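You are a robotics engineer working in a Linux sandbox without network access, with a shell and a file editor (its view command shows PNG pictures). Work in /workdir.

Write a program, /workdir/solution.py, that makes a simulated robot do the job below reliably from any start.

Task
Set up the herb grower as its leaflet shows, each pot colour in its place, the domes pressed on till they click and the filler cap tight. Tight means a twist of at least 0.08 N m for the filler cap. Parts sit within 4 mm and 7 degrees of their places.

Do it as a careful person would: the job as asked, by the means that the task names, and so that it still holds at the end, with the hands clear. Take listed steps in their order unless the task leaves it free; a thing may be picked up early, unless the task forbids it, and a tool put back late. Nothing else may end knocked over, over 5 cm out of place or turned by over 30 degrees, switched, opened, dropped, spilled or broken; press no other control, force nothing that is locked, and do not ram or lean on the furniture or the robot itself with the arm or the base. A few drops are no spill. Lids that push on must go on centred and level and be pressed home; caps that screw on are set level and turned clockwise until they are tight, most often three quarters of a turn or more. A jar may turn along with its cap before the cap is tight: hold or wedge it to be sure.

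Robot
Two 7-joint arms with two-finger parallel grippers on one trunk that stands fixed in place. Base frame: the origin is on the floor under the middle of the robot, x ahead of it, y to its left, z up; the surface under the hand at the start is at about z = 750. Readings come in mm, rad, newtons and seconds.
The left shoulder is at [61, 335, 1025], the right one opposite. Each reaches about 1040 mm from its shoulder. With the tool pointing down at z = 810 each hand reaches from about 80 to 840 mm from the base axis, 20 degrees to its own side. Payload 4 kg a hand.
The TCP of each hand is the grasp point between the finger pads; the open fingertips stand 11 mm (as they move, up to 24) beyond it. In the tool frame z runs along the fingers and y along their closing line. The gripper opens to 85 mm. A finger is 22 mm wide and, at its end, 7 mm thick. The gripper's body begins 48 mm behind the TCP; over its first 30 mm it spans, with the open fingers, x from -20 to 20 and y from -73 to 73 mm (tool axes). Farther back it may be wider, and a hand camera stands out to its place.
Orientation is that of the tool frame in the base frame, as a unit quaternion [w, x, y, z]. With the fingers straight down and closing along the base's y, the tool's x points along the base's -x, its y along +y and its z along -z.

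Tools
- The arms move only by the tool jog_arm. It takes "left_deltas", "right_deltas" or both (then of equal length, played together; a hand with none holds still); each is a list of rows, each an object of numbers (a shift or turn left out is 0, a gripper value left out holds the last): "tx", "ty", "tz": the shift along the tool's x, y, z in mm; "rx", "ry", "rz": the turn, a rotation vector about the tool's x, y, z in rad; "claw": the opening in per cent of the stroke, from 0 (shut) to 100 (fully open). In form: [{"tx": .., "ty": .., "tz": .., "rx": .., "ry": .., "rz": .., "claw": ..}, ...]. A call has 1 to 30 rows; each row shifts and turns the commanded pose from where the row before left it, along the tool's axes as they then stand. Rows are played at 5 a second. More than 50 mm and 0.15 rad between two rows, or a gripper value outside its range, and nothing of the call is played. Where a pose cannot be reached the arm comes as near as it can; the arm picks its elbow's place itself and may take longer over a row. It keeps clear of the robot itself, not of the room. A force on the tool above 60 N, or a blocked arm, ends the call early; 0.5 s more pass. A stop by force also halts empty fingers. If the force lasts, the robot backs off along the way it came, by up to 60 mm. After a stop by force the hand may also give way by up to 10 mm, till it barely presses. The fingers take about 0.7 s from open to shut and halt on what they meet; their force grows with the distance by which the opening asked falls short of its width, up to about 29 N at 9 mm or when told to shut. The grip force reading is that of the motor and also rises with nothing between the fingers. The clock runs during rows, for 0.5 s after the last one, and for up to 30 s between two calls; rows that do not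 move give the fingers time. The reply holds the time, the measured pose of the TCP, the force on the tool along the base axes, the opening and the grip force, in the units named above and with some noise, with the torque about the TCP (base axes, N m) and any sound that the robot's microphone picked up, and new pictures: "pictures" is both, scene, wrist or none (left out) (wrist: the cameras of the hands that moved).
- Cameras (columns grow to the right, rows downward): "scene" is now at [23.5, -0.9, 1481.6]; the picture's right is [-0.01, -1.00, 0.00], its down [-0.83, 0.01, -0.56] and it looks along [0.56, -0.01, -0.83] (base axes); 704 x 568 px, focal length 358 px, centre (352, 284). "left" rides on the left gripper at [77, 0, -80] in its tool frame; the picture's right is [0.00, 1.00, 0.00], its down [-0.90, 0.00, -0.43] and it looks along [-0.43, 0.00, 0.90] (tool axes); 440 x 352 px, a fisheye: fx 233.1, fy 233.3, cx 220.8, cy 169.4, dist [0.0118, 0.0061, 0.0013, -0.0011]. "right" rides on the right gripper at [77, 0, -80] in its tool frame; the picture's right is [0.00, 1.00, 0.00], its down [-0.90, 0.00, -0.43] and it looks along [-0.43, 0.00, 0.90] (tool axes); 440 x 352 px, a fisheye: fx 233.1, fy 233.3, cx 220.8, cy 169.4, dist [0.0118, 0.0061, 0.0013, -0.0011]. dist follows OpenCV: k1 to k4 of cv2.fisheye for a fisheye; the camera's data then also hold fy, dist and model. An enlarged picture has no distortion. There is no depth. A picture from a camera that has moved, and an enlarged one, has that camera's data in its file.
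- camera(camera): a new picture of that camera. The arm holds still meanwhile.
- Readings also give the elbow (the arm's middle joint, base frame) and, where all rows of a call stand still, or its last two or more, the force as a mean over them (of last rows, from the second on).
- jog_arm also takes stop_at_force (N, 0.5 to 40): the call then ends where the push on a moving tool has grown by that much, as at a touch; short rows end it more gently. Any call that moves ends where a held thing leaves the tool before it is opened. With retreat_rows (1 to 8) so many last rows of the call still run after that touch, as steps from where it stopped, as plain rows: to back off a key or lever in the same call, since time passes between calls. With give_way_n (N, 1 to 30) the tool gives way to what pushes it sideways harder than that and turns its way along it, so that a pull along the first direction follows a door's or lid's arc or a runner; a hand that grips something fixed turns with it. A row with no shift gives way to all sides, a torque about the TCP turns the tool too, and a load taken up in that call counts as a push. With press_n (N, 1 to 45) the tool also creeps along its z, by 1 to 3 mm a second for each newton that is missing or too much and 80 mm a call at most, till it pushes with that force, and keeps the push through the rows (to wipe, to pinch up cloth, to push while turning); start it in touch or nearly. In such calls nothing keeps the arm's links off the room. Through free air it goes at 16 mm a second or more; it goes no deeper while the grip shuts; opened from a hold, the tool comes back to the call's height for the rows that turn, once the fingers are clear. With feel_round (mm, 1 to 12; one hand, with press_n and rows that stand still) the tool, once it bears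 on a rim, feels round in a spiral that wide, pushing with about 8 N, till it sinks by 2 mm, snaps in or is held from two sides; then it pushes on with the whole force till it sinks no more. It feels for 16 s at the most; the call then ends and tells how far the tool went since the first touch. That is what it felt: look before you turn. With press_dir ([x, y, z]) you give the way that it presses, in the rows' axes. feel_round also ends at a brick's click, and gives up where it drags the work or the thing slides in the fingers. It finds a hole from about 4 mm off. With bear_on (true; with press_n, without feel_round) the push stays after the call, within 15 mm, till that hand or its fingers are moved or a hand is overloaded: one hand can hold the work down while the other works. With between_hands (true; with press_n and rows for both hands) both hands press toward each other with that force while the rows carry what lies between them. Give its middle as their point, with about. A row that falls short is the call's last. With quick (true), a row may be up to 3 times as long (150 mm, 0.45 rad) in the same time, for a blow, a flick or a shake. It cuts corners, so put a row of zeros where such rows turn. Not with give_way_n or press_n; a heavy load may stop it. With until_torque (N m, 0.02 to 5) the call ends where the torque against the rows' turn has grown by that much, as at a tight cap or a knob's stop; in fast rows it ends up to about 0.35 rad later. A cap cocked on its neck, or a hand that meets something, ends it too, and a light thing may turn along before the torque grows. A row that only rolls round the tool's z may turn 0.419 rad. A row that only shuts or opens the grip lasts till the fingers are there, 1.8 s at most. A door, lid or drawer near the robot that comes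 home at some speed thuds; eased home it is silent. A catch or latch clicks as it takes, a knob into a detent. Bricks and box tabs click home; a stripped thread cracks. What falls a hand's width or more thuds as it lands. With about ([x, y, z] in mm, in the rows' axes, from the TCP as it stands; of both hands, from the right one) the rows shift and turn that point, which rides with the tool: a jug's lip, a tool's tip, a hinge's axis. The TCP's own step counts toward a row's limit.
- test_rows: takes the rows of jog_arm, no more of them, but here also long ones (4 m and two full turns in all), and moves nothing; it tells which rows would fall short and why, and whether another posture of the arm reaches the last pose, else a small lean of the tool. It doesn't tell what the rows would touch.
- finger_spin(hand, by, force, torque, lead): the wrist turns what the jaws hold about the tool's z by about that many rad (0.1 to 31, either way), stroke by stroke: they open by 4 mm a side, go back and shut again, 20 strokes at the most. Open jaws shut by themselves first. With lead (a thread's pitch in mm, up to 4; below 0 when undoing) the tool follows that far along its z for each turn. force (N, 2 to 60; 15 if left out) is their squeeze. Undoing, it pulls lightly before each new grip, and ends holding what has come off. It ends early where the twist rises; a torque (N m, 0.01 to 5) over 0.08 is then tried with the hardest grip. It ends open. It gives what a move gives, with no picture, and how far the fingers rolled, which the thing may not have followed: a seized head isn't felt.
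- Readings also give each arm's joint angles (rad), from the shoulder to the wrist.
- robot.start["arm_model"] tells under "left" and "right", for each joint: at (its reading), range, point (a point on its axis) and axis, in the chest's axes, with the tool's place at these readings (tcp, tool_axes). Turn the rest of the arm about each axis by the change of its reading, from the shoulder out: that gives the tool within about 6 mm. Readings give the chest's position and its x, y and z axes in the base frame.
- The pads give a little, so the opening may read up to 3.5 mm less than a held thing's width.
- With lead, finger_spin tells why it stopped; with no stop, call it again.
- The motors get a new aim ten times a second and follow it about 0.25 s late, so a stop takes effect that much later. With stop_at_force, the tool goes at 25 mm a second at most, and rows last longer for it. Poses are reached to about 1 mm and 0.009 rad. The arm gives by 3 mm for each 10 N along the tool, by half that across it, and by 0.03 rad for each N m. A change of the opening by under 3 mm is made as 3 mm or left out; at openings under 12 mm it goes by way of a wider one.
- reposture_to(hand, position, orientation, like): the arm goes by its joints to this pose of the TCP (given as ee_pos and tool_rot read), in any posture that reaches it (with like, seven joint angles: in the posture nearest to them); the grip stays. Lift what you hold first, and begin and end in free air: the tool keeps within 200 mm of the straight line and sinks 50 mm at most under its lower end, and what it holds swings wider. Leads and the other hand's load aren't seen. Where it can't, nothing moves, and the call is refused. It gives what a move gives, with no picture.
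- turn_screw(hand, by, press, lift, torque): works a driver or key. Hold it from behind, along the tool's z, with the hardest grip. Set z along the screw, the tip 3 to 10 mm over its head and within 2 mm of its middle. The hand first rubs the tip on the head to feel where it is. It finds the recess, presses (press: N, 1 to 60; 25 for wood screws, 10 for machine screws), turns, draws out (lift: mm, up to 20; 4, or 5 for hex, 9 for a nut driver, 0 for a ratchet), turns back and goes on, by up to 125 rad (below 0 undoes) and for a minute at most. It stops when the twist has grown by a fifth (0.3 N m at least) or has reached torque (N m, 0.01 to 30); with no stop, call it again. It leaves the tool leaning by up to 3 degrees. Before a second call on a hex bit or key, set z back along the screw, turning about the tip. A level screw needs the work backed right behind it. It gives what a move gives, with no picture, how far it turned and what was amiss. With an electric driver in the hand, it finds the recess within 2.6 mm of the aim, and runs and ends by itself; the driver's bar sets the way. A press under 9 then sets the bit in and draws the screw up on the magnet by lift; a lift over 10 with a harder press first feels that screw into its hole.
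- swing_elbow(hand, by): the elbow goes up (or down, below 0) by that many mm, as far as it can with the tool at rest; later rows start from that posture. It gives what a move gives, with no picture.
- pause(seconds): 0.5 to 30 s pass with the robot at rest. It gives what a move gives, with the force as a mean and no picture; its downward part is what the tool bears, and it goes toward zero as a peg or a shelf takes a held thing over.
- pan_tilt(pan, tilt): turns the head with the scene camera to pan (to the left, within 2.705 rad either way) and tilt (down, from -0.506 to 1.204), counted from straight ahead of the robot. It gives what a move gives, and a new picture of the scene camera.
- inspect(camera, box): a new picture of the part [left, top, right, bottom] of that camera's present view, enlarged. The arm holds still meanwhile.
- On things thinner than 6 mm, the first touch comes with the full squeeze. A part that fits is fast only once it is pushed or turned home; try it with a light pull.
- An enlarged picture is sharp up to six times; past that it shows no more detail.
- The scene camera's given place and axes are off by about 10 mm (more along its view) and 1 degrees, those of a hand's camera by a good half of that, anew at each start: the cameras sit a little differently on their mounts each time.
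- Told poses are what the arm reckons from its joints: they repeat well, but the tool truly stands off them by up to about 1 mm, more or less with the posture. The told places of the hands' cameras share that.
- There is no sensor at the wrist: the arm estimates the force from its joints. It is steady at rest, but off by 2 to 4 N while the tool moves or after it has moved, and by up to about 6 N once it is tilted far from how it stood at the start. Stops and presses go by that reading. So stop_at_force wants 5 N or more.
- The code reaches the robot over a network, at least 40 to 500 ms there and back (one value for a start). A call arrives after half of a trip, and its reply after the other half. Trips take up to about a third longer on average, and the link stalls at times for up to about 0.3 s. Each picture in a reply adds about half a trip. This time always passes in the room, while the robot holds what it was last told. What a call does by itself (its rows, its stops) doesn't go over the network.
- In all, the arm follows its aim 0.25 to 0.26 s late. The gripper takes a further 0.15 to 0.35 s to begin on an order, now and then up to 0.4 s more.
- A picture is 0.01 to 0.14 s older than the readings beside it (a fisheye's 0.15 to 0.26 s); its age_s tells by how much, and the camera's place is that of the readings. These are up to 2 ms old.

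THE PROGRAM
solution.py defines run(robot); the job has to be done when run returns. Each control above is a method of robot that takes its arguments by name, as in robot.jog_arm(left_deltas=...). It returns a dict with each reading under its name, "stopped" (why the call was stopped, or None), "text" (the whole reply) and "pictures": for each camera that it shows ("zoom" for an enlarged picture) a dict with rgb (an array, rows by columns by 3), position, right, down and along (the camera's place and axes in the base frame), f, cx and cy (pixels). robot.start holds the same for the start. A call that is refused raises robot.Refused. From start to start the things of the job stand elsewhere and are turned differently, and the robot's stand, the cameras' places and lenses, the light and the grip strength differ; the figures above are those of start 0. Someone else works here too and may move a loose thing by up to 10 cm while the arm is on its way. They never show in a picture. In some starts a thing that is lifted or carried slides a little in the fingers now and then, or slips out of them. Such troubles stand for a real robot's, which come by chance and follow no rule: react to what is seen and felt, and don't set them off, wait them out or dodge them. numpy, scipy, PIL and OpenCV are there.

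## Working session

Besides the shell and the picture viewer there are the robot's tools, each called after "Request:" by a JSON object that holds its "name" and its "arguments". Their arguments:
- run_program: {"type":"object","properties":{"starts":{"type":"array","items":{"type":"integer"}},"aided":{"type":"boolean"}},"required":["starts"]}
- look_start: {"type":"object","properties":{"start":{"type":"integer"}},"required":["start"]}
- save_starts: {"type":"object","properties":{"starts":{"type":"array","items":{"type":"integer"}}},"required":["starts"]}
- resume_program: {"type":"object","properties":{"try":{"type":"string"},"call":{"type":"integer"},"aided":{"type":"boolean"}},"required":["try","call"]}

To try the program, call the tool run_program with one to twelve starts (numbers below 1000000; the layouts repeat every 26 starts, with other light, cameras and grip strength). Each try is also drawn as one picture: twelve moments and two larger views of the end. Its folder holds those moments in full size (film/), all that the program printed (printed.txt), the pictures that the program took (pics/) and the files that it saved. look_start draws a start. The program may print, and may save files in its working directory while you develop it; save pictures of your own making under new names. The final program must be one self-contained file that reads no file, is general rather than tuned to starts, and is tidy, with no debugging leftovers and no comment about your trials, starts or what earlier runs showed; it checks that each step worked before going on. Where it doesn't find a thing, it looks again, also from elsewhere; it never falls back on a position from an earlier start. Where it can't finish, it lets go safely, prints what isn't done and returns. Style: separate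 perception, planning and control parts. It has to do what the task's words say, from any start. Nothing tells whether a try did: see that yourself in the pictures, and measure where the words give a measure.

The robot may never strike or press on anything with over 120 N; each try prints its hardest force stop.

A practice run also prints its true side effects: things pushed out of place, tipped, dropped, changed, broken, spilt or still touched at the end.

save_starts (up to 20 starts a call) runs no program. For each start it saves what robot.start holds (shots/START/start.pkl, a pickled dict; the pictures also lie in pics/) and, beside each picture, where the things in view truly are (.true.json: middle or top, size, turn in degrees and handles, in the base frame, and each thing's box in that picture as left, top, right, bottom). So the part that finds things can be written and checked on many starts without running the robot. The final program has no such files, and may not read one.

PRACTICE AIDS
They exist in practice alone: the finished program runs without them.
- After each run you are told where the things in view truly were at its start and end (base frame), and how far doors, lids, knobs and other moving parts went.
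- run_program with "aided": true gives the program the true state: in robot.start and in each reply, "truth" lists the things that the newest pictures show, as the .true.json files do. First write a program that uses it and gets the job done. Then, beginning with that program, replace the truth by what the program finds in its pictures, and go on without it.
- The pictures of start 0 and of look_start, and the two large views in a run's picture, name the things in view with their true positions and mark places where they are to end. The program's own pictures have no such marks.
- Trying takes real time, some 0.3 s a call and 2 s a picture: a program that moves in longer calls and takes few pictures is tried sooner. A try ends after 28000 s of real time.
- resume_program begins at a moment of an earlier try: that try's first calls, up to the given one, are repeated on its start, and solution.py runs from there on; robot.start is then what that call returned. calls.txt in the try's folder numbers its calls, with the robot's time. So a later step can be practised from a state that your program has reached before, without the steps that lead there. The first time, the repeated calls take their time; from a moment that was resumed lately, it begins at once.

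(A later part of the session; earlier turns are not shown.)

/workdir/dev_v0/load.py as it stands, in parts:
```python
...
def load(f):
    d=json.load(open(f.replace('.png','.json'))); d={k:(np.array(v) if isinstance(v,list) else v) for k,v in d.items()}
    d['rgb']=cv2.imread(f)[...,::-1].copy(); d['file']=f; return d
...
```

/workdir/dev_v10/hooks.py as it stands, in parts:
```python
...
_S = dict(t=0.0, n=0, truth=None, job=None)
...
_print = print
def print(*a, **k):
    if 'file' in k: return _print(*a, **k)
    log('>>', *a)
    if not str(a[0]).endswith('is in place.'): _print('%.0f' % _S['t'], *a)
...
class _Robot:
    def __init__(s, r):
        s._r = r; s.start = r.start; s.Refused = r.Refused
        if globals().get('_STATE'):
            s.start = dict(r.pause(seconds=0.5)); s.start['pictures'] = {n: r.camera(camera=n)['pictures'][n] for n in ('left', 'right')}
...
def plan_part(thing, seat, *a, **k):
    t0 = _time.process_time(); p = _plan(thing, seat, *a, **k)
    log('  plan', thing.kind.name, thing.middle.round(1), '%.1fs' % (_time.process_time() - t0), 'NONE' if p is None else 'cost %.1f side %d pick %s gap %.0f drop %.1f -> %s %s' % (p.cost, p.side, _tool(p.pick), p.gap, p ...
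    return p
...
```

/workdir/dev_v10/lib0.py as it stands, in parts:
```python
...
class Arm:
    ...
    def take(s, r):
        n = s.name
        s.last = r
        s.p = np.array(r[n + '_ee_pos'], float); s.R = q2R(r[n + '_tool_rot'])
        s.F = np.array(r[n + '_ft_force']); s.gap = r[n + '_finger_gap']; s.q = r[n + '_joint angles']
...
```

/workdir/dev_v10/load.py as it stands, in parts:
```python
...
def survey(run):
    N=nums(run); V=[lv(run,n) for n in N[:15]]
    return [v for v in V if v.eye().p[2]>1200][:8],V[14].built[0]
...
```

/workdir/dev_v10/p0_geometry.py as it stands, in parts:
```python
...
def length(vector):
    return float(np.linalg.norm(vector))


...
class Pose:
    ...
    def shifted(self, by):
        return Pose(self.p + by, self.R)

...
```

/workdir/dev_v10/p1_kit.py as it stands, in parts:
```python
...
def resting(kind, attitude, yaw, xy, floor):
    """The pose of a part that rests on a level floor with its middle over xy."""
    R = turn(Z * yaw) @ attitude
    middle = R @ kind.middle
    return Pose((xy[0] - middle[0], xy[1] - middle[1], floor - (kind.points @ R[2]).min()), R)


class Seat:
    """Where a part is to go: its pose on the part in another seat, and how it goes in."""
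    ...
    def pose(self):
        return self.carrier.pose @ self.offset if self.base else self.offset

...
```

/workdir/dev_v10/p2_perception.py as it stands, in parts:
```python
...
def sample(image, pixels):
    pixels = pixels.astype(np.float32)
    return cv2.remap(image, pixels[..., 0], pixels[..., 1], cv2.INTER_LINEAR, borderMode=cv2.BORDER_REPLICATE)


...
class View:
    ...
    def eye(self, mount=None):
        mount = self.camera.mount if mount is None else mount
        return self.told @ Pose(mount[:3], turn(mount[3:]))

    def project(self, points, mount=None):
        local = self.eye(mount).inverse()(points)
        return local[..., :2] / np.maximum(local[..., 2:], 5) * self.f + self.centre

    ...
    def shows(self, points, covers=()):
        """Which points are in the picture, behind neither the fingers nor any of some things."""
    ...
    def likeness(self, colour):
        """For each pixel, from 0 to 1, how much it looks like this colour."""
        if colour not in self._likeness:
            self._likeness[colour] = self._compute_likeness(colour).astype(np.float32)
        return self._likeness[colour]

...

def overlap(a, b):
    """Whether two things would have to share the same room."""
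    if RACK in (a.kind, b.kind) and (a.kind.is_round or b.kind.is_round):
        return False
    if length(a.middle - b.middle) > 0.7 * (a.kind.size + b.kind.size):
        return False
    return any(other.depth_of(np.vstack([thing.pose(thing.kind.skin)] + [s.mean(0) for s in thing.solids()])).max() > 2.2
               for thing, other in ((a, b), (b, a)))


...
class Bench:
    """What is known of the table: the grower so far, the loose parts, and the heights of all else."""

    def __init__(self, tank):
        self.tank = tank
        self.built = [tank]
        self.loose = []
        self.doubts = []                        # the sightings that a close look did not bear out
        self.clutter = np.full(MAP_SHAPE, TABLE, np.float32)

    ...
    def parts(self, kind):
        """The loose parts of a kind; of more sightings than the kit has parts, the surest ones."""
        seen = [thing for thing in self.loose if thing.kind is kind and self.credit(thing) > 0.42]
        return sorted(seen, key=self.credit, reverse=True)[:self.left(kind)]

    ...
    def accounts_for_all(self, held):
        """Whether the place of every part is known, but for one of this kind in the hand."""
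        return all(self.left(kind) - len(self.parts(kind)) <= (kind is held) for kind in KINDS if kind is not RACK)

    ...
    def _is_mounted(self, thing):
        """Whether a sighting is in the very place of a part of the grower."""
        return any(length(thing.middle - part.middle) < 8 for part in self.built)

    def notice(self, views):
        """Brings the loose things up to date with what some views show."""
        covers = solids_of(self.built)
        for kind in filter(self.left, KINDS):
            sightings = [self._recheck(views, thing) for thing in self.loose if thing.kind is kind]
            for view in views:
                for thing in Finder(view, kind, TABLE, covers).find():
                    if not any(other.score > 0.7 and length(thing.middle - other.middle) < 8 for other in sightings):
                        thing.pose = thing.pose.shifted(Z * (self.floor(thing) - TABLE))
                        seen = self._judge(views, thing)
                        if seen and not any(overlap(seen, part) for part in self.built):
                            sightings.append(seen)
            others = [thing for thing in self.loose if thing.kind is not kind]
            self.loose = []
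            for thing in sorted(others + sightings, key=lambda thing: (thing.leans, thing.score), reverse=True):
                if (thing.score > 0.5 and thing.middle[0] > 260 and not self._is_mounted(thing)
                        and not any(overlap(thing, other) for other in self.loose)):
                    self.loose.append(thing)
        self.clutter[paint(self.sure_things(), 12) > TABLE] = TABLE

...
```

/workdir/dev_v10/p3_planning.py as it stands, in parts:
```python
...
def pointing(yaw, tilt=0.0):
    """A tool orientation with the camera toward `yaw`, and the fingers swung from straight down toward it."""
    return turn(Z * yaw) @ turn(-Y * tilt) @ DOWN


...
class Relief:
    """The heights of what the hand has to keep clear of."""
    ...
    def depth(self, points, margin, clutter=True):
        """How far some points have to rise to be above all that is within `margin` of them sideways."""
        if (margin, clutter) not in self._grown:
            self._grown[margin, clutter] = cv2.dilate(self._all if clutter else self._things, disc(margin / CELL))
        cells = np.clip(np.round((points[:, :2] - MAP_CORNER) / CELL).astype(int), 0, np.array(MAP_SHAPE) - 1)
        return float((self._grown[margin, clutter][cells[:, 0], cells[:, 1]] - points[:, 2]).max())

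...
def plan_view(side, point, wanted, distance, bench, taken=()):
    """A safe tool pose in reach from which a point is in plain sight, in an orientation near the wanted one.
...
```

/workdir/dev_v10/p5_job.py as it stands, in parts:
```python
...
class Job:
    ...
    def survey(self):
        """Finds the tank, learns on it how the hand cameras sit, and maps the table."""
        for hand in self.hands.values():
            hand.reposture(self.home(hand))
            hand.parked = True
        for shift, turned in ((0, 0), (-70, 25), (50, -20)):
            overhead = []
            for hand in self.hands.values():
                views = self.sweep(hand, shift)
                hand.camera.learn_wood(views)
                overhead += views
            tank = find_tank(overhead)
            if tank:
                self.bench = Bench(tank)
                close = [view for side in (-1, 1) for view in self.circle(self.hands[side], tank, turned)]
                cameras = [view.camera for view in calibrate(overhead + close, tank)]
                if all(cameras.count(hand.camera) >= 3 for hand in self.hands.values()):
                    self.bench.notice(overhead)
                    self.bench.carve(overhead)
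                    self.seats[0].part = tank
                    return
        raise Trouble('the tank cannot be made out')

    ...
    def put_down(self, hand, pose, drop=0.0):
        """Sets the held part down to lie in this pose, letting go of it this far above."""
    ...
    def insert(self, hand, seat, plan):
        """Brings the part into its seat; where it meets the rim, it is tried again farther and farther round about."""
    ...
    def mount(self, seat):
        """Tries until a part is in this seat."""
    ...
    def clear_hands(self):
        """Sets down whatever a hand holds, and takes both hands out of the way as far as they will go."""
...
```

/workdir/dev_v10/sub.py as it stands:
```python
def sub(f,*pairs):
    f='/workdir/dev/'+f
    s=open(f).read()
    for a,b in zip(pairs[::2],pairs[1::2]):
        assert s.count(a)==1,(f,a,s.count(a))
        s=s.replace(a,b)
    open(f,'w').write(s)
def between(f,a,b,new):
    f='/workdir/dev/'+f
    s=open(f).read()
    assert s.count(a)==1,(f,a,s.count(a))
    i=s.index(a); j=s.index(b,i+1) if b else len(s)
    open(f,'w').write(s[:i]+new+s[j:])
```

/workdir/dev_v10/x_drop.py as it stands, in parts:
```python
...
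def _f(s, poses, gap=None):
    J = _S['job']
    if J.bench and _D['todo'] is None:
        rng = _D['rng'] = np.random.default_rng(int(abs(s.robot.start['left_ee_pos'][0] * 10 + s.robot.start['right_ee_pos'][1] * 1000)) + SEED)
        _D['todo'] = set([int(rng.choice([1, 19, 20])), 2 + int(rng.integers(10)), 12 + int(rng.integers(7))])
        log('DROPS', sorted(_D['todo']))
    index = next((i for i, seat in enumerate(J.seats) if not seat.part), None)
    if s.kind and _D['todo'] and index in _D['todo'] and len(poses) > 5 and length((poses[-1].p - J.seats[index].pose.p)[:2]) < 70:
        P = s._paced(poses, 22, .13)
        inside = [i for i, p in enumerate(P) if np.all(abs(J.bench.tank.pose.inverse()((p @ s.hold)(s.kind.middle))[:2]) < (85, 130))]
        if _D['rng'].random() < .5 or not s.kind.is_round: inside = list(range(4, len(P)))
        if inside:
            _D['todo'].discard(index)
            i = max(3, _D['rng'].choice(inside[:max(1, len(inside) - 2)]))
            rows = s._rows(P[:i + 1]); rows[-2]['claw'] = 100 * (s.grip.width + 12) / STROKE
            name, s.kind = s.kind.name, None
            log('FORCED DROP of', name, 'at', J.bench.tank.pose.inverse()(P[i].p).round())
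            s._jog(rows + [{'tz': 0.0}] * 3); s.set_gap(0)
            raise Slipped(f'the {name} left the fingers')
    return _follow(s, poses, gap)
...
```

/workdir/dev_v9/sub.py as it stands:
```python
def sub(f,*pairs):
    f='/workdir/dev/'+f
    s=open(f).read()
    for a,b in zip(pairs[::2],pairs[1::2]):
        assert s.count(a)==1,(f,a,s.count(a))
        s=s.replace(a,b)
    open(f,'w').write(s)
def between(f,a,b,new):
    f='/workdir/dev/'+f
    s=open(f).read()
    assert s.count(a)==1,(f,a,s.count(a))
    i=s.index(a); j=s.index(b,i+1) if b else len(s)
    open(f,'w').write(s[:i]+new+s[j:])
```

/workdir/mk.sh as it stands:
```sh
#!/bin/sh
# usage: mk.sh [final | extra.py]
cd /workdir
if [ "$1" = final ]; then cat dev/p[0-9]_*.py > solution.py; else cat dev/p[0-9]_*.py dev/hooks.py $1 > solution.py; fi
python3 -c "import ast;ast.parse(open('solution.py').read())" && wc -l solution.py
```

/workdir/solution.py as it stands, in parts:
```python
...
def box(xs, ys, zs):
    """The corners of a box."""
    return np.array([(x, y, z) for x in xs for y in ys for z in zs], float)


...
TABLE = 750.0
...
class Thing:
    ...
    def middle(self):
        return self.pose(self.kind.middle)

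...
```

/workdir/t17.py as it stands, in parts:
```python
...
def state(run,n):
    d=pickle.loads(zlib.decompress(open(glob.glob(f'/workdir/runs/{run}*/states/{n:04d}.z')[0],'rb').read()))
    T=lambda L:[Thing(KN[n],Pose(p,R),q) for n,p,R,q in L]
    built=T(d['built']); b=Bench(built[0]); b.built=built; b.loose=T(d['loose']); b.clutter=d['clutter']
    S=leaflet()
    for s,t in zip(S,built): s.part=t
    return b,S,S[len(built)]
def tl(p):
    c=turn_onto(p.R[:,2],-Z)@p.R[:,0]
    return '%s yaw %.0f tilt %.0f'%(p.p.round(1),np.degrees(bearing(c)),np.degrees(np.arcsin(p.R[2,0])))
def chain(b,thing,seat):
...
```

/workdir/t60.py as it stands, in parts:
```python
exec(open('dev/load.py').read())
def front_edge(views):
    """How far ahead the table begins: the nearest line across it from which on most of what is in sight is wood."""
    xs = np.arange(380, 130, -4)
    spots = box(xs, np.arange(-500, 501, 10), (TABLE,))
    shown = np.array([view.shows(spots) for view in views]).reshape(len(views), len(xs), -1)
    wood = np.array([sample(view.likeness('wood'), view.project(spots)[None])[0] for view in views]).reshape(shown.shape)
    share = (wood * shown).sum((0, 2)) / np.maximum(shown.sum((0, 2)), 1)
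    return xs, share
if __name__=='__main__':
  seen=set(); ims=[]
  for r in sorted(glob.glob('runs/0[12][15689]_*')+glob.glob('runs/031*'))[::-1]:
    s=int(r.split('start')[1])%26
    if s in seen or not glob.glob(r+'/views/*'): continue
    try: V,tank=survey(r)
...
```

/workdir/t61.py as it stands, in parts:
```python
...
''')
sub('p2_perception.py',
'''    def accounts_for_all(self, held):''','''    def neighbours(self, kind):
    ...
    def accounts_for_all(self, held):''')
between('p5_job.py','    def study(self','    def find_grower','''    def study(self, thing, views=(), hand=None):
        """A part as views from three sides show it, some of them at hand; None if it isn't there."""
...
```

```bash
cd /workdir && python3 - <<'E'
import sys; sys.path.insert(0,'dev')
from sub import *
sub('p2_perception.py','''def overlap(a, b):
''','''def front_edge(views):
    """How far ahead the table begins: where, going from the tank toward the robot, some views stop showing wood."""
    for x in np.arange(380, 150, -4):
        spots = box((x,), np.arange(-500, 501, 10), (TABLE,))
        wood = np.concatenate([sample(view.likeness('wood'), view.project(spots)[None])[0, view.shows(spots)]
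                               for view in views])
        if wood.sum() < 0.15 * len(wood):
            break
    return float(x)


def overlap(a, b):
''','''    def __init__(self, tank):
        self.tank = tank
''','''    def __init__(self, tank, front):
        self.tank = tank
        self.front = front                      # where the table begins
''','thing.middle[0] > 260 and','thing.middle[0] > self.front and')
sub('p5_job.py','self.bench = Bench(tank)','self.bench = Bench(tank, front_edge(overhead))')
E
grep -n "Bench(" *.py dev/*.py | grep -v solution.py | head -20; cat t17.py | head -30; sed -n 90,200p dev/hooks.py
```

```text
t17.py:6:    built=T(d['built']); b=Bench(built[0]); b.built=built; b.loose=T(d['loose']); b.clutter=d['clutter']
t25.py:12:        b=Bench(V[-1].built[0]); b.built=V[-1].built; b.loose=V[-1].loose
t3.py:6:b=Bench(Thing(TANK,flat_pose(564,-40,750)))
t30.py:3:b=Bench(tank)
t31.py:14:    N=nums(run); V=[lv(run,n) for n in N[:8]]; b=Bench(lv(run,N[14]).built[0]); b.notice(V)
t5.py:6:    b=Bench(tank); t0=time.process_time(); b.notice(V); print(time.process_time()-t0); b.carve(V)
t64.py:15:    V=[lv(run,n) for n in N]; b=Bench(V[-1].built[0]); b.built=V[-1].built; b.loose=[t for t in V[-1].loose if not(t.kind is DOME and length(t.middle-mid)<30)]
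t66.py:4:    V=[lv(run,n) for n in N]; b=Bench(V[-1].built[0]); b.built=V[-1].built; b.loose=[t for t in V[-1].loose if not(t.kind is DOME and length(t.middle-mid)<30)]
t67.py:6:        v=lv(run,n); b=Bench(v.built[0]); b.built=v.built; b.notice([v]); print(run,n,show(b))
t67.py:11:        b=Bench(tank); b.notice(V); out.append(show(b)); DOME.rests=keep; KINDS[:]=K
t68.py:6:        v=lv(run,n); b=Bench(v.built[0]); b.built=v.built; b.notice([v]); print(run,n,[show(t) for t in b.loose if t.kind is POLE],[(t['centre'],t['tilt']) for t in v.truth if 'pole' in t['name'] and 'centre' in t])
t68.py:12:    V,tank=survey(run[5:]); b=Bench(tank); b.notice(V); print(run[5:],[show(t) for t in b.loose])
dev/hooks.py:118:        built = T(d['built']); s.bench = Bench(built[0]); s.bench.built = built; s.bench.loose = T(d['loose']); s.bench.clutter = d['clutter']
dev/p5_job.py:99:                self.bench = Bench(tank, front_edge(overhead))
exec(open('/workdir/dev/load.py').read())
import zlib
def state(run,n):
    d=pickle.loads(zlib.decompress(open(glob.glob(f'/workdir/runs/{run}*/states/{n:04d}.z')[0],'rb').read()))
    T=lambda L:[Thing(KN[n],Pose(p,R),q) for n,p,R,q in L]
    built=T(d['built']); b=Bench(built[0]); b.built=built; b.loose=T(d['loose']); b.clutter=d['clutter']
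    S=leaflet()
    for s,t in zip(S,built): s.part=t
    return b,S,S[len(built)]
def tl(p):
    c=turn_onto(p.R[:,2],-Z)@p.R[:,0]
    return '%s yaw %.0f tilt %.0f'%(p.p.round(1),np.degrees(bearing(c)),np.degrees(np.arcsin(p.R[2,0])))
def chain(b,thing,seat):
    put=False
    for i in range(4):
        t0=time.time(); p=plan_part(thing,seat,b,put,[])
        if p is None: print('NONE %.1fs'%(time.time()-t0)); return
        end=p.seat.pose@p.symmetry
        print('  %.1fs cost %.1f side %d grip %s gap %.0f pick %s -> %s %s tilt %.0f'%(time.time()-t0,p.cost,p.side,p.grip.point,p.gap,tl(p.pick),'seat' if p.seat is seat else 'STOP',tl(end@thing.pose.inverse()@p.pick),np.degrees(angle_between(end.R[:,2],Z))))
        if p.seat is seat: return
        thing.pose=end; put=True
if __name__=='__main__':
    b,S,seat=state('015_start21',253)
    chain(b,b.parts(PLUG)[0],seat)
    for n,rest in ((89,1),(89,2)):
        b,S,seat=state('015_start21',n); t=b.parts(seat.kind)[0]; t.pose=resting(t.kind,t.kind.rests[rest],1.0,(430,250),TABLE); print(t.kind.name,rest); chain(b,t,seat)
    for R in (lying(0),turn(Y*np.pi)):
        b,S,seat=state('015_start1',sorted(int(f[-6:-2]) for f in glob.glob('runs/015_start1/states/*'))[11]); t=b.parts(seat.kind)[0]; t.pose=resting(t.kind,R,1.0,(430,250),TABLE); print(t.kind.name); chain(b,t,seat)
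    r = _cal(views, tank); log('calibrated on', len(r), 'tank', _ps(tank.pose), {v.camera.name: (v.camera.mount * [1, 1, 1, 1e3, 1e3, 1e3]).round(1) for v in r}); return r
_notice = _hush(Bench.notice)
def _n(s, views, *a, **k):
    t0 = _time.process_time(); r = _notice(s, views, *a, **k)
    _os.makedirs('ov', exist_ok=True)
    for v in views: cv2.imwrite('ov/%04d.jpg' % v.n, draw(v, [(t, (255, 0, 255)) for t in s.loose], s.built))
    T = [t for t in s.loose if len(views) > 1 or share_shown(views[0], t, s.built) > .7]
    log('    notice', [v.n for v in views], '%.1fs' % (_time.process_time() - t0), ('\n       ' if len(views) > 1 else '; ').join('%s %s %s%.2f' % (t.kind.name, t.middle.round(1), '' if t.upright else 'tilt %.0f ' % np.degrees(angle_between(t.pose.R[:, 2], Z)), t.score) for t in T))
    return r
Bench.notice = _n
_carve = Bench.carve
def _c(s, views):
    _carve(s, views); a = np.clip((s.clutter - TABLE) * .77, 0, 255).astype(np.uint8); b = np.clip((paint(s.things()) - TABLE > 0) * 80 + (paint(s.things()) - TABLE) * 2, 0, 255).astype(np.uint8)
    cv2.imwrite('map.png', np.dstack([np.where(a > 0, 120, 0).astype(np.uint8), b, a])[::-1, ::-1])
Bench.carve = _c
_plan = plan_part
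def plan_part(thing, seat, *a, **k):
    t0 = _time.process_time(); p = _plan(thing, seat, *a, **k)
    log('  plan', thing.kind.name, thing.middle.round(1), '%.1fs' % (_time.process_time() - t0), 'NONE' if p is None else 'cost %.1f side %d pick %s gap %.0f drop %.1f -> %s %s' % (p.cost, p.side, _tool(p.pick), p.gap, p.drop, 'seat' if p.seat is seat else 'STOP', _tool(p.seat.pose @ p.symmetry @ thing.pose.inverse() @ p.pick)))
    return p
_jinit = Job.__init__
_KN = {k.name: k for k in KINDS + [TANK]}
def _ji(s, robot):
    _S['job'] = s; _jinit(s, robot)
    if globals().get('_STATE'):
        import base64, zlib
        d = _pickle.loads(zlib.decompress(base64.b64decode(_STATE)))
        T = lambda L: [Thing(_KN[n], Pose(p, R), q) for n, p, R, q in L]
        built = T(d['built']); s.bench = Bench(built[0]); s.bench.built = built; s.bench.loose = T(d['loose']); s.bench.clutter = d['clutter']
        for seat, t in zip(s.seats, built): seat.part = t
        for h in s.hands.values(): h.camera.mount, h.camera.wood, h.parked = d['cams'][h.name]
        _S['n'] = d['n'] + 3
_mount = Job.mount
def _m(s, seat):
    ser = lambda T: [(t.kind.name, t.pose.p, t.pose.R, t.score) for t in T]
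    _os.makedirs('states', exist_ok=True); import zlib
    with open('states/%04d.z' % _S['n'], 'wb') as f:
        f.write(zlib.compress(_pickle.dumps(dict(n=_S['n'], built=ser(s.bench.built), loose=ser(s.bench.loose), clutter=s.bench.clutter, cams={h.name: (h.camera.mount, h.camera.wood, h.parked) for h in s.hands.values()}))))
    log('== state', _S['n'], 'before', seat.kind.name, s.seats.index(seat))
    return _mount(s, seat)
Job.mount = _m
Job.__init__ = _ji
_run = run
def run(robot):
    try: (globals().get('experiment') or _run)(_Robot(robot))
    except Exception:
        log(_tb.format_exc()); _print(_tb.format_exc()[-90:])
_study = _hush(Bench.study)
def _st(s, views, thing):
    t0 = _time.process_time(); r = _study(s, views, thing)
    _os.makedirs('ov', exist_ok=True)
    for v in views: cv2.imwrite('ov/%04d.jpg' % v.n, draw(v, [(r or thing, (255, 0, 255))], s.built))
    log('    study', [v.n for v in views], '%.1fs' % (_time.process_time() - t0), thing.kind.name, thing.middle.round(1), '->', r and '%s tilt %.0f bottom %.1f %.2f %s' % (r.middle.round(1), np.degrees(angle_between(r.pose.R[:, 2], Z)), r.bottom, r.score, _true(views[-1], r, r.pose)))
    return r
Bench.study = _st
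```

```bash
cd /workdir && sed -i 's/b=Bench(built\[0\])/b=Bench(built[0],200)/' t17.py && sed -i 's/s.bench = Bench(built\[0\]);/s.bench = Bench(built[0], built[0].pose.p[0] - 365);/' dev/hooks.py && cat > t61.py <<'E'
exec(open('dev/load.py').read())
from multiprocessing import Pool
def one(r):
    try: V,tank=survey(r)
    except Exception as e: return None
    if len(V)<8: return None
    f=front_edge(V); b=Bench(tank,f); b.notice(V)
    return '%s front %d %s | counts %s'%(r[5:],f,['%s %s %.2f'%(t.kind.name,t.middle.round(),t.score) for t in b.loose if t.middle[0]<f+90], b.accounts_for_all(None))
if __name__=='__main__':
    R=sorted(glob.glob('runs/025_*')+glob.glob('runs/026_*')+glob.glob('runs/031_*')+glob.glob('runs/021_*'))
    with Pool(4) as p:
        for s in p.imap(one,R):
            if s: print(s,flush=True)
E
nproc; time python3 t61.py
```

```text
2
021_start52 front 196 [] | counts True
021_start53 front 200 [] | counts True
021_start54 front 196 ['lamp pole [ 197. -555.  756.] 0.52'] | counts True
021_start55 front 196 [] | counts True
021_start56 front 196 [] | counts True
021_start57 front 200 [] | counts False
021_start58 front 196 [] | counts True
021_start59 front 196 ['dome [284. 588. 769.] 0.57'] | counts True
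021_start60 front 200 [] | counts True
021_start62 front 296 [] | counts True
021_start63 front 196 [] | counts True
025_start104 front 200 [] | counts True
025_start105 front 200 ['lamp [ 210. -549.  766.] 0.62'] | counts True
025_start106 front 200 [] | counts True
025_start107 front 200 [] | counts True
025_start108 front 200 [] | counts True
025_start109 front 196 [] | counts True
025_start110 front 196 [] | counts True
025_start111 front 200 ['lamp [ 209. -547.  766.] 0.61'] | counts True
025_start112 front 200 [] | counts True
025_start113 front 200 [] | counts True
025_start114 front 300 ['dome [380. 593. 769.] 0.58', 'lamp [308. 268. 766.] 0.53'] | counts True
025_start115 front 196 [] | counts True
026_start116 front 200 [] | counts True
026_start117 front 200 [] | counts True
026_start118 front 196 [] | counts False
026_start119 front 200 [] | counts True
026_start120 front 248 ['lamp [ 265. -273.  766.] 0.58'] | counts True
026_start121 front 196 ['lamp [ 210. -545.  766.] 0.57'] | counts True
026_start122 front 196 [] | counts True
026_start123 front 248 ['lamp [266. 263. 766.] 0.62'] | counts True
026_start124 front 200 ['lamp [ 210. -546.  766.] 0.61'] | counts True
026_start125 front 248 ['dome [333. 591. 769.] 0.61', 'lamp [ 264. -252.  766.] 0.53'] | counts True
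Still running in the background as job /tmp/bash_jobs.1000/36c8b28e9a51 (pid 15008).
```

```bash
cd /workdir && ls runs/026_start124/states; cat > t62.py <<'E'
exec(open('t17.py').read().split("if __name__")[0])
from multiprocessing import Pool
run='026_start124'
N=sorted(int(f[-6:-2]) for f in glob.glob(f'runs/{run}/states/*'))
import io,contextlib
def one(a):
    i,xy=a
    b,S,seat=state(run,N[i]); t=b.parts(seat.kind)[0]
    t.pose=resting(t.kind,t.pose.R,0,xy,TABLE)
    o=io.StringIO()
    with contextlib.redirect_stdout(o):
        p=plan_part(t,seat,b,False,[])
        v=p and plan_view(p.side,t.middle,p.pick.R,150+t.kind.size*.8,b)
        side=1 if xy[1]>b.tank.middle[1] else -1
        v2=plan_view(side,t.middle,pointing(0),180,b)
        print(t.kind.name,xy,'view',v and tl(v),'study',v2 and tl(v2)); chain(b,t,seat)
    return o.getvalue()
if __name__=='__main__':
    A=[(i,xy) for i in (1,7,12,16,17) if i<len(N) for xy in ((232,-367),(220,-100),(225,330))]
    with Pool(4) as p:
        for s in p.imap(one,A): print(s,end='',flush=True)
E
time python3 t62.py
```

```text
0048.z
0067.z
0089.z
green pot (232, -367) view [ 245.5 -343.6  863.9] yaw -120 tilt 20 study [ 258.4 -412.8  838.9] yaw 120 tilt 40
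  6.6s cost 2.7 side 1 grip [ 0.   0.  45.5] gap 71 pick [ 234.  -363.5  809.2] yaw -120 tilt 20 -> seat [599.1  38.9 843.7] yaw -60 tilt 20 tilt 0
green pot (220, -100) view [ 220.  -104.9  867.8] yaw -90 tilt 0 study [ 220.3 -100.   858.1] yaw 0 tilt 0
  9.3s cost 2.0 side 1 grip [ 0.   0.  45.5] gap 71 pick [ 220.  -100.   806.7] yaw -90 tilt 0 -> seat [601.1  35.4 841.3] yaw -45 tilt 0 tilt 0
green pot (225, 330) view [234.6 313.4 866. ] yaw 120 tilt 15 study [270.8 356.4 838.9] yaw -150 tilt 40
  8.2s cost 2.6 side -1 grip [ 0.   0.  45.5] gap 71 pick [226.5 327.4 808.8] yaw 120 tilt 15 -> seat [600.3  32.5 843.4] yaw 75 tilt 15 tilt 0
real	0m21.279s
user	0m14.653s
sys	0m0.166s
```

```bash
cd /workdir && kill -- -$(cat /tmp/bash_jobs.1000/36c8b28e9a51/pid); python3 - <<'E'
import sys; sys.path.insert(0,'dev')
from sub import *
sub('p2_perception.py','''                if (thing.score > 0.5 and thing.middle[0] > self.front and not self._is_mounted(thing)
                        and not any(overlap(thing, other) for other in self.loose)):
''','''                on_table = thing.middle[0] > self.front + thing.kind.size / 4
                if (thing.score > 0.5 and on_table and not self._is_mounted(thing)
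                        and not any(overlap(thing, other) for other in self.loose)):
''')
E
./mk.sh; for r in runs/025_start10[4-9] runs/025_start11[0-5]; do ls $r/states | wc -l; done | xargs
```

```text
2506 solution.py
20 20 20 20 20 20 20 20 20 20 20 20
```

Request:
{"name": "run_program", "arguments": {"starts": [150,145]}}

```text
start 150: the program ran to its end; ended at 1061 s after 583 calls; force stops 0; side effects: none; picture: runs/037_start150/film.png
truly, at the start (base frame, mm): pot deck middle [566.0, 233.0, 765.0], turned 157.0 degrees; green net pot middle [662.0, 398.0, 776.0], turned 2.0 degrees; seedling plug middle [610.0, -439.0, 777.0], turned 85.0 degrees; purple net pot middle [540.0, 460.0, 776.0], turned -108.0 degrees; seedling plug middle [396.0, -325.0, 777.0], turned -150.0 degrees; yellow net pot middle [805.0, 253.0, 776.0], turned 61.0 degrees; seedling plug middle [559.0, -436.0, 777.0], turned -160.0 degrees; yellow net pot middle [875.0, 349.0, 776.0], turned -5.0 degrees; seedling plug middle [525.0, -519.0, 761.0], turned 25.0 degrees; green net pot middle [706.0, -7.0, 776.0], turned 62.0 degrees; seedling plug middle [511.0, -181.0, 779.0], turned -60.0 degrees; level float middle [693.0, -502.0, 790.0], turned 89.0 degrees; lamp pole middle [522.0, 398.0, 756.0], turned -92.0 degrees; grow lamp middle [694.0, -305.0, 766.0], turned -90.0 degrees; grow dome middle [301.0, -402.0, 768.0], turned 63.0 degrees; grow dome middle [442.0, 64.0, 768.0], turned -34.0 degrees
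truly, at the end (base frame, mm): pot deck middle [566.0, -39.0, 827.0], turned -92.0 degrees; green net pot middle [534.0, -76.0, 810.0], turned -77.0 degrees; seedling plug middle [600.0, -113.0, 815.0], turned 107.0 degrees; purple net pot middle [600.0, -38.0, 810.0], turned -136.0 degrees; seedling plug middle [603.0, 36.0, 815.0], turned -120.0 degrees; yellow net pot middle [599.0, -113.0, 810.0], turned 13.0 degrees; seedling plug middle [600.0, -39.0, 815.0], turned -115.0 degrees; yellow net pot middle [535.0, 3.0, 810.0], turned -99.0 degrees; seedling plug middle [535.0, 3.0, 815.0], turned -73.0 degrees; green net pot middle [602.0, 36.0, 810.0], turned 122.0 degrees; seedling plug middle [534.0, -78.0, 815.0], turned -54.0 degrees; level float middle [525.0, 59.0, 815.0], turned 162.0 degrees; lamp pole middle [649.0, -42.0, 875.0], turned 88.0 degrees; grow lamp middle [597.0, -40.0, 956.0], turned -92.0 degrees; grow dome middle [534.0, -76.0, 847.0], turned 31.0 degrees; grow dome middle [602.0, 36.0, 847.0], turned -34.0 degrees
114 The pot deck is not where it was.
1061 The herb grower is set up.

start 145: the program ran to its end; ended at 883 s after 490 calls; force stops 0; side effects: none; picture: runs/037_start145/film.png
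truly, at the start (base frame, mm): pot deck middle [487.0, 362.0, 765.0], turned -25.0 degrees; green net pot middle [867.0, 365.0, 776.0], turned -145.0 degrees; seedling plug middle [388.0, -10.0, 777.0], turned 2.0 degrees; purple net pot middle [716.0, 494.0, 776.0], turned 113.0 degrees; seedling plug middle [426.0, 61.0, 777.0], turned -179.0 degrees; yellow net pot middle [720.0, 79.0, 776.0], turned -105.0 degrees; seedling plug middle [580.0, -197.0, 777.0], turned -77.0 degrees; yellow net pot middle [553.0, 568.0, 776.0], turned 103.0 degrees; seedling plug middle [711.0, -71.0, 777.0], turned 60.0 degrees; green net pot middle [687.0, 277.0, 776.0], turned 101.0 degrees; seedling plug middle [547.0, -279.0, 777.0], turned 109.0 degrees; level float middle [597.0, -378.0, 790.0], turned 21.0 degrees; lamp pole middle [537.0, 510.0, 756.0], turned -92.0 degrees; grow lamp middle [685.0, -196.0, 766.0], turned -85.0 degrees; grow dome middle [578.0, -100.0, 768.0], turned -81.0 degrees; grow dome middle [823.0, -436.0, 768.0], turned -30.0 degrees
truly, at the end (base frame, mm): pot deck middle [567.0, 61.0, 827.0], turned -92.0 degrees; green net pot middle [534.0, 22.0, 810.0], turned 121.0 degrees; seedling plug middle [537.0, 101.0, 815.0], turned 18.0 degrees; purple net pot middle [602.0, 60.0, 810.0], turned 80.0 degrees; seedling plug middle [603.0, 136.0, 815.0], turned -173.0 degrees; yellow net pot middle [599.0, -15.0, 810.0], turned -118.0 degrees; seedling plug middle [600.0, -15.0, 815.0], turned -55.0 degrees; yellow net pot middle [536.0, 101.0, 810.0], turned 40.0 degrees; seedling plug middle [601.0, 61.0, 815.0], turned 51.0 degrees; green net pot middle [603.0, 136.0, 810.0], turned 41.0 degrees; seedling plug middle [534.0, 23.0, 815.0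], turned 133.0 degrees; level float middle [526.0, 157.0, 815.0], turned 79.0 degrees; lamp pole middle [651.0, 58.0, 875.0], turned 88.0 degrees; grow lamp middle [599.0, 60.0, 956.0], turned -92.0 degrees; grow dome middle [602.0, 60.0, 847.0], turned -115.0 degrees; grow dome middle [534.0, 22.0, 847.0], turned 39.0 degrees
883 The herb grower is set up.
```

```bash
cd /workdir && cat > dev/x_edge.py <<'E'

def experiment(robot):
    job = Job(robot); job.survey(); job.mount(job.seats[1])
    rng = np.random.default_rng(int(abs(robot.start['left_ee_pos'][0] * 10 + robot.start['right_ee_pos'][1] * 77)))
    _print('front', job.bench.front)
    for seat in (job.seats[2], job.seats[12]):
        kind = seat.kind
        for _ in range(10):
            xy = (job.bench.front + rng.uniform(28, 45), rng.uniform(-480, 480))
            spot = Seat(kind, None, resting(kind, np.eye(3), 0, xy, TABLE))
            if Relief(job.bench).depth(spot.pose(kind.skin) * (1, 1, 0) + Z * (TABLE + 1), 30) < 0: break
        try:
            hand, plan = job.take(spot, True)
            job.put_down(hand, plan.seat.pose @ plan.symmetry, plan.drop)
        except Trouble as t:
            _print('setup failed', t); job.clear_hands(); job.mount(seat); continue
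        thing = job.bench.loose[-1]; _print('put', kind.name, thing.middle.round(), 't %.0f' % _S['t'])
        thing.pose = thing.pose.shifted(np.array([70, 35, 0]))
        choose = job.choose
        def only(seat, before):
            hidden = [t for t in job.bench.loose if t.kind is kind and length(t.middle[:2] - xy) > 130]
            for t in hidden: t.score, t.kept = 0.0, t.score
            try: return choose(seat, before)
            finally:
                for t in hidden: t.score = t.kept
        job.choose = only
        job.mount(seat); del job.choose
        _print('mounted', kind.name, 't %.0f' % _S['t'])
    job.clear_hands()
E
./mk.sh dev/x_edge.py
```

```text
2535 solution.py
```

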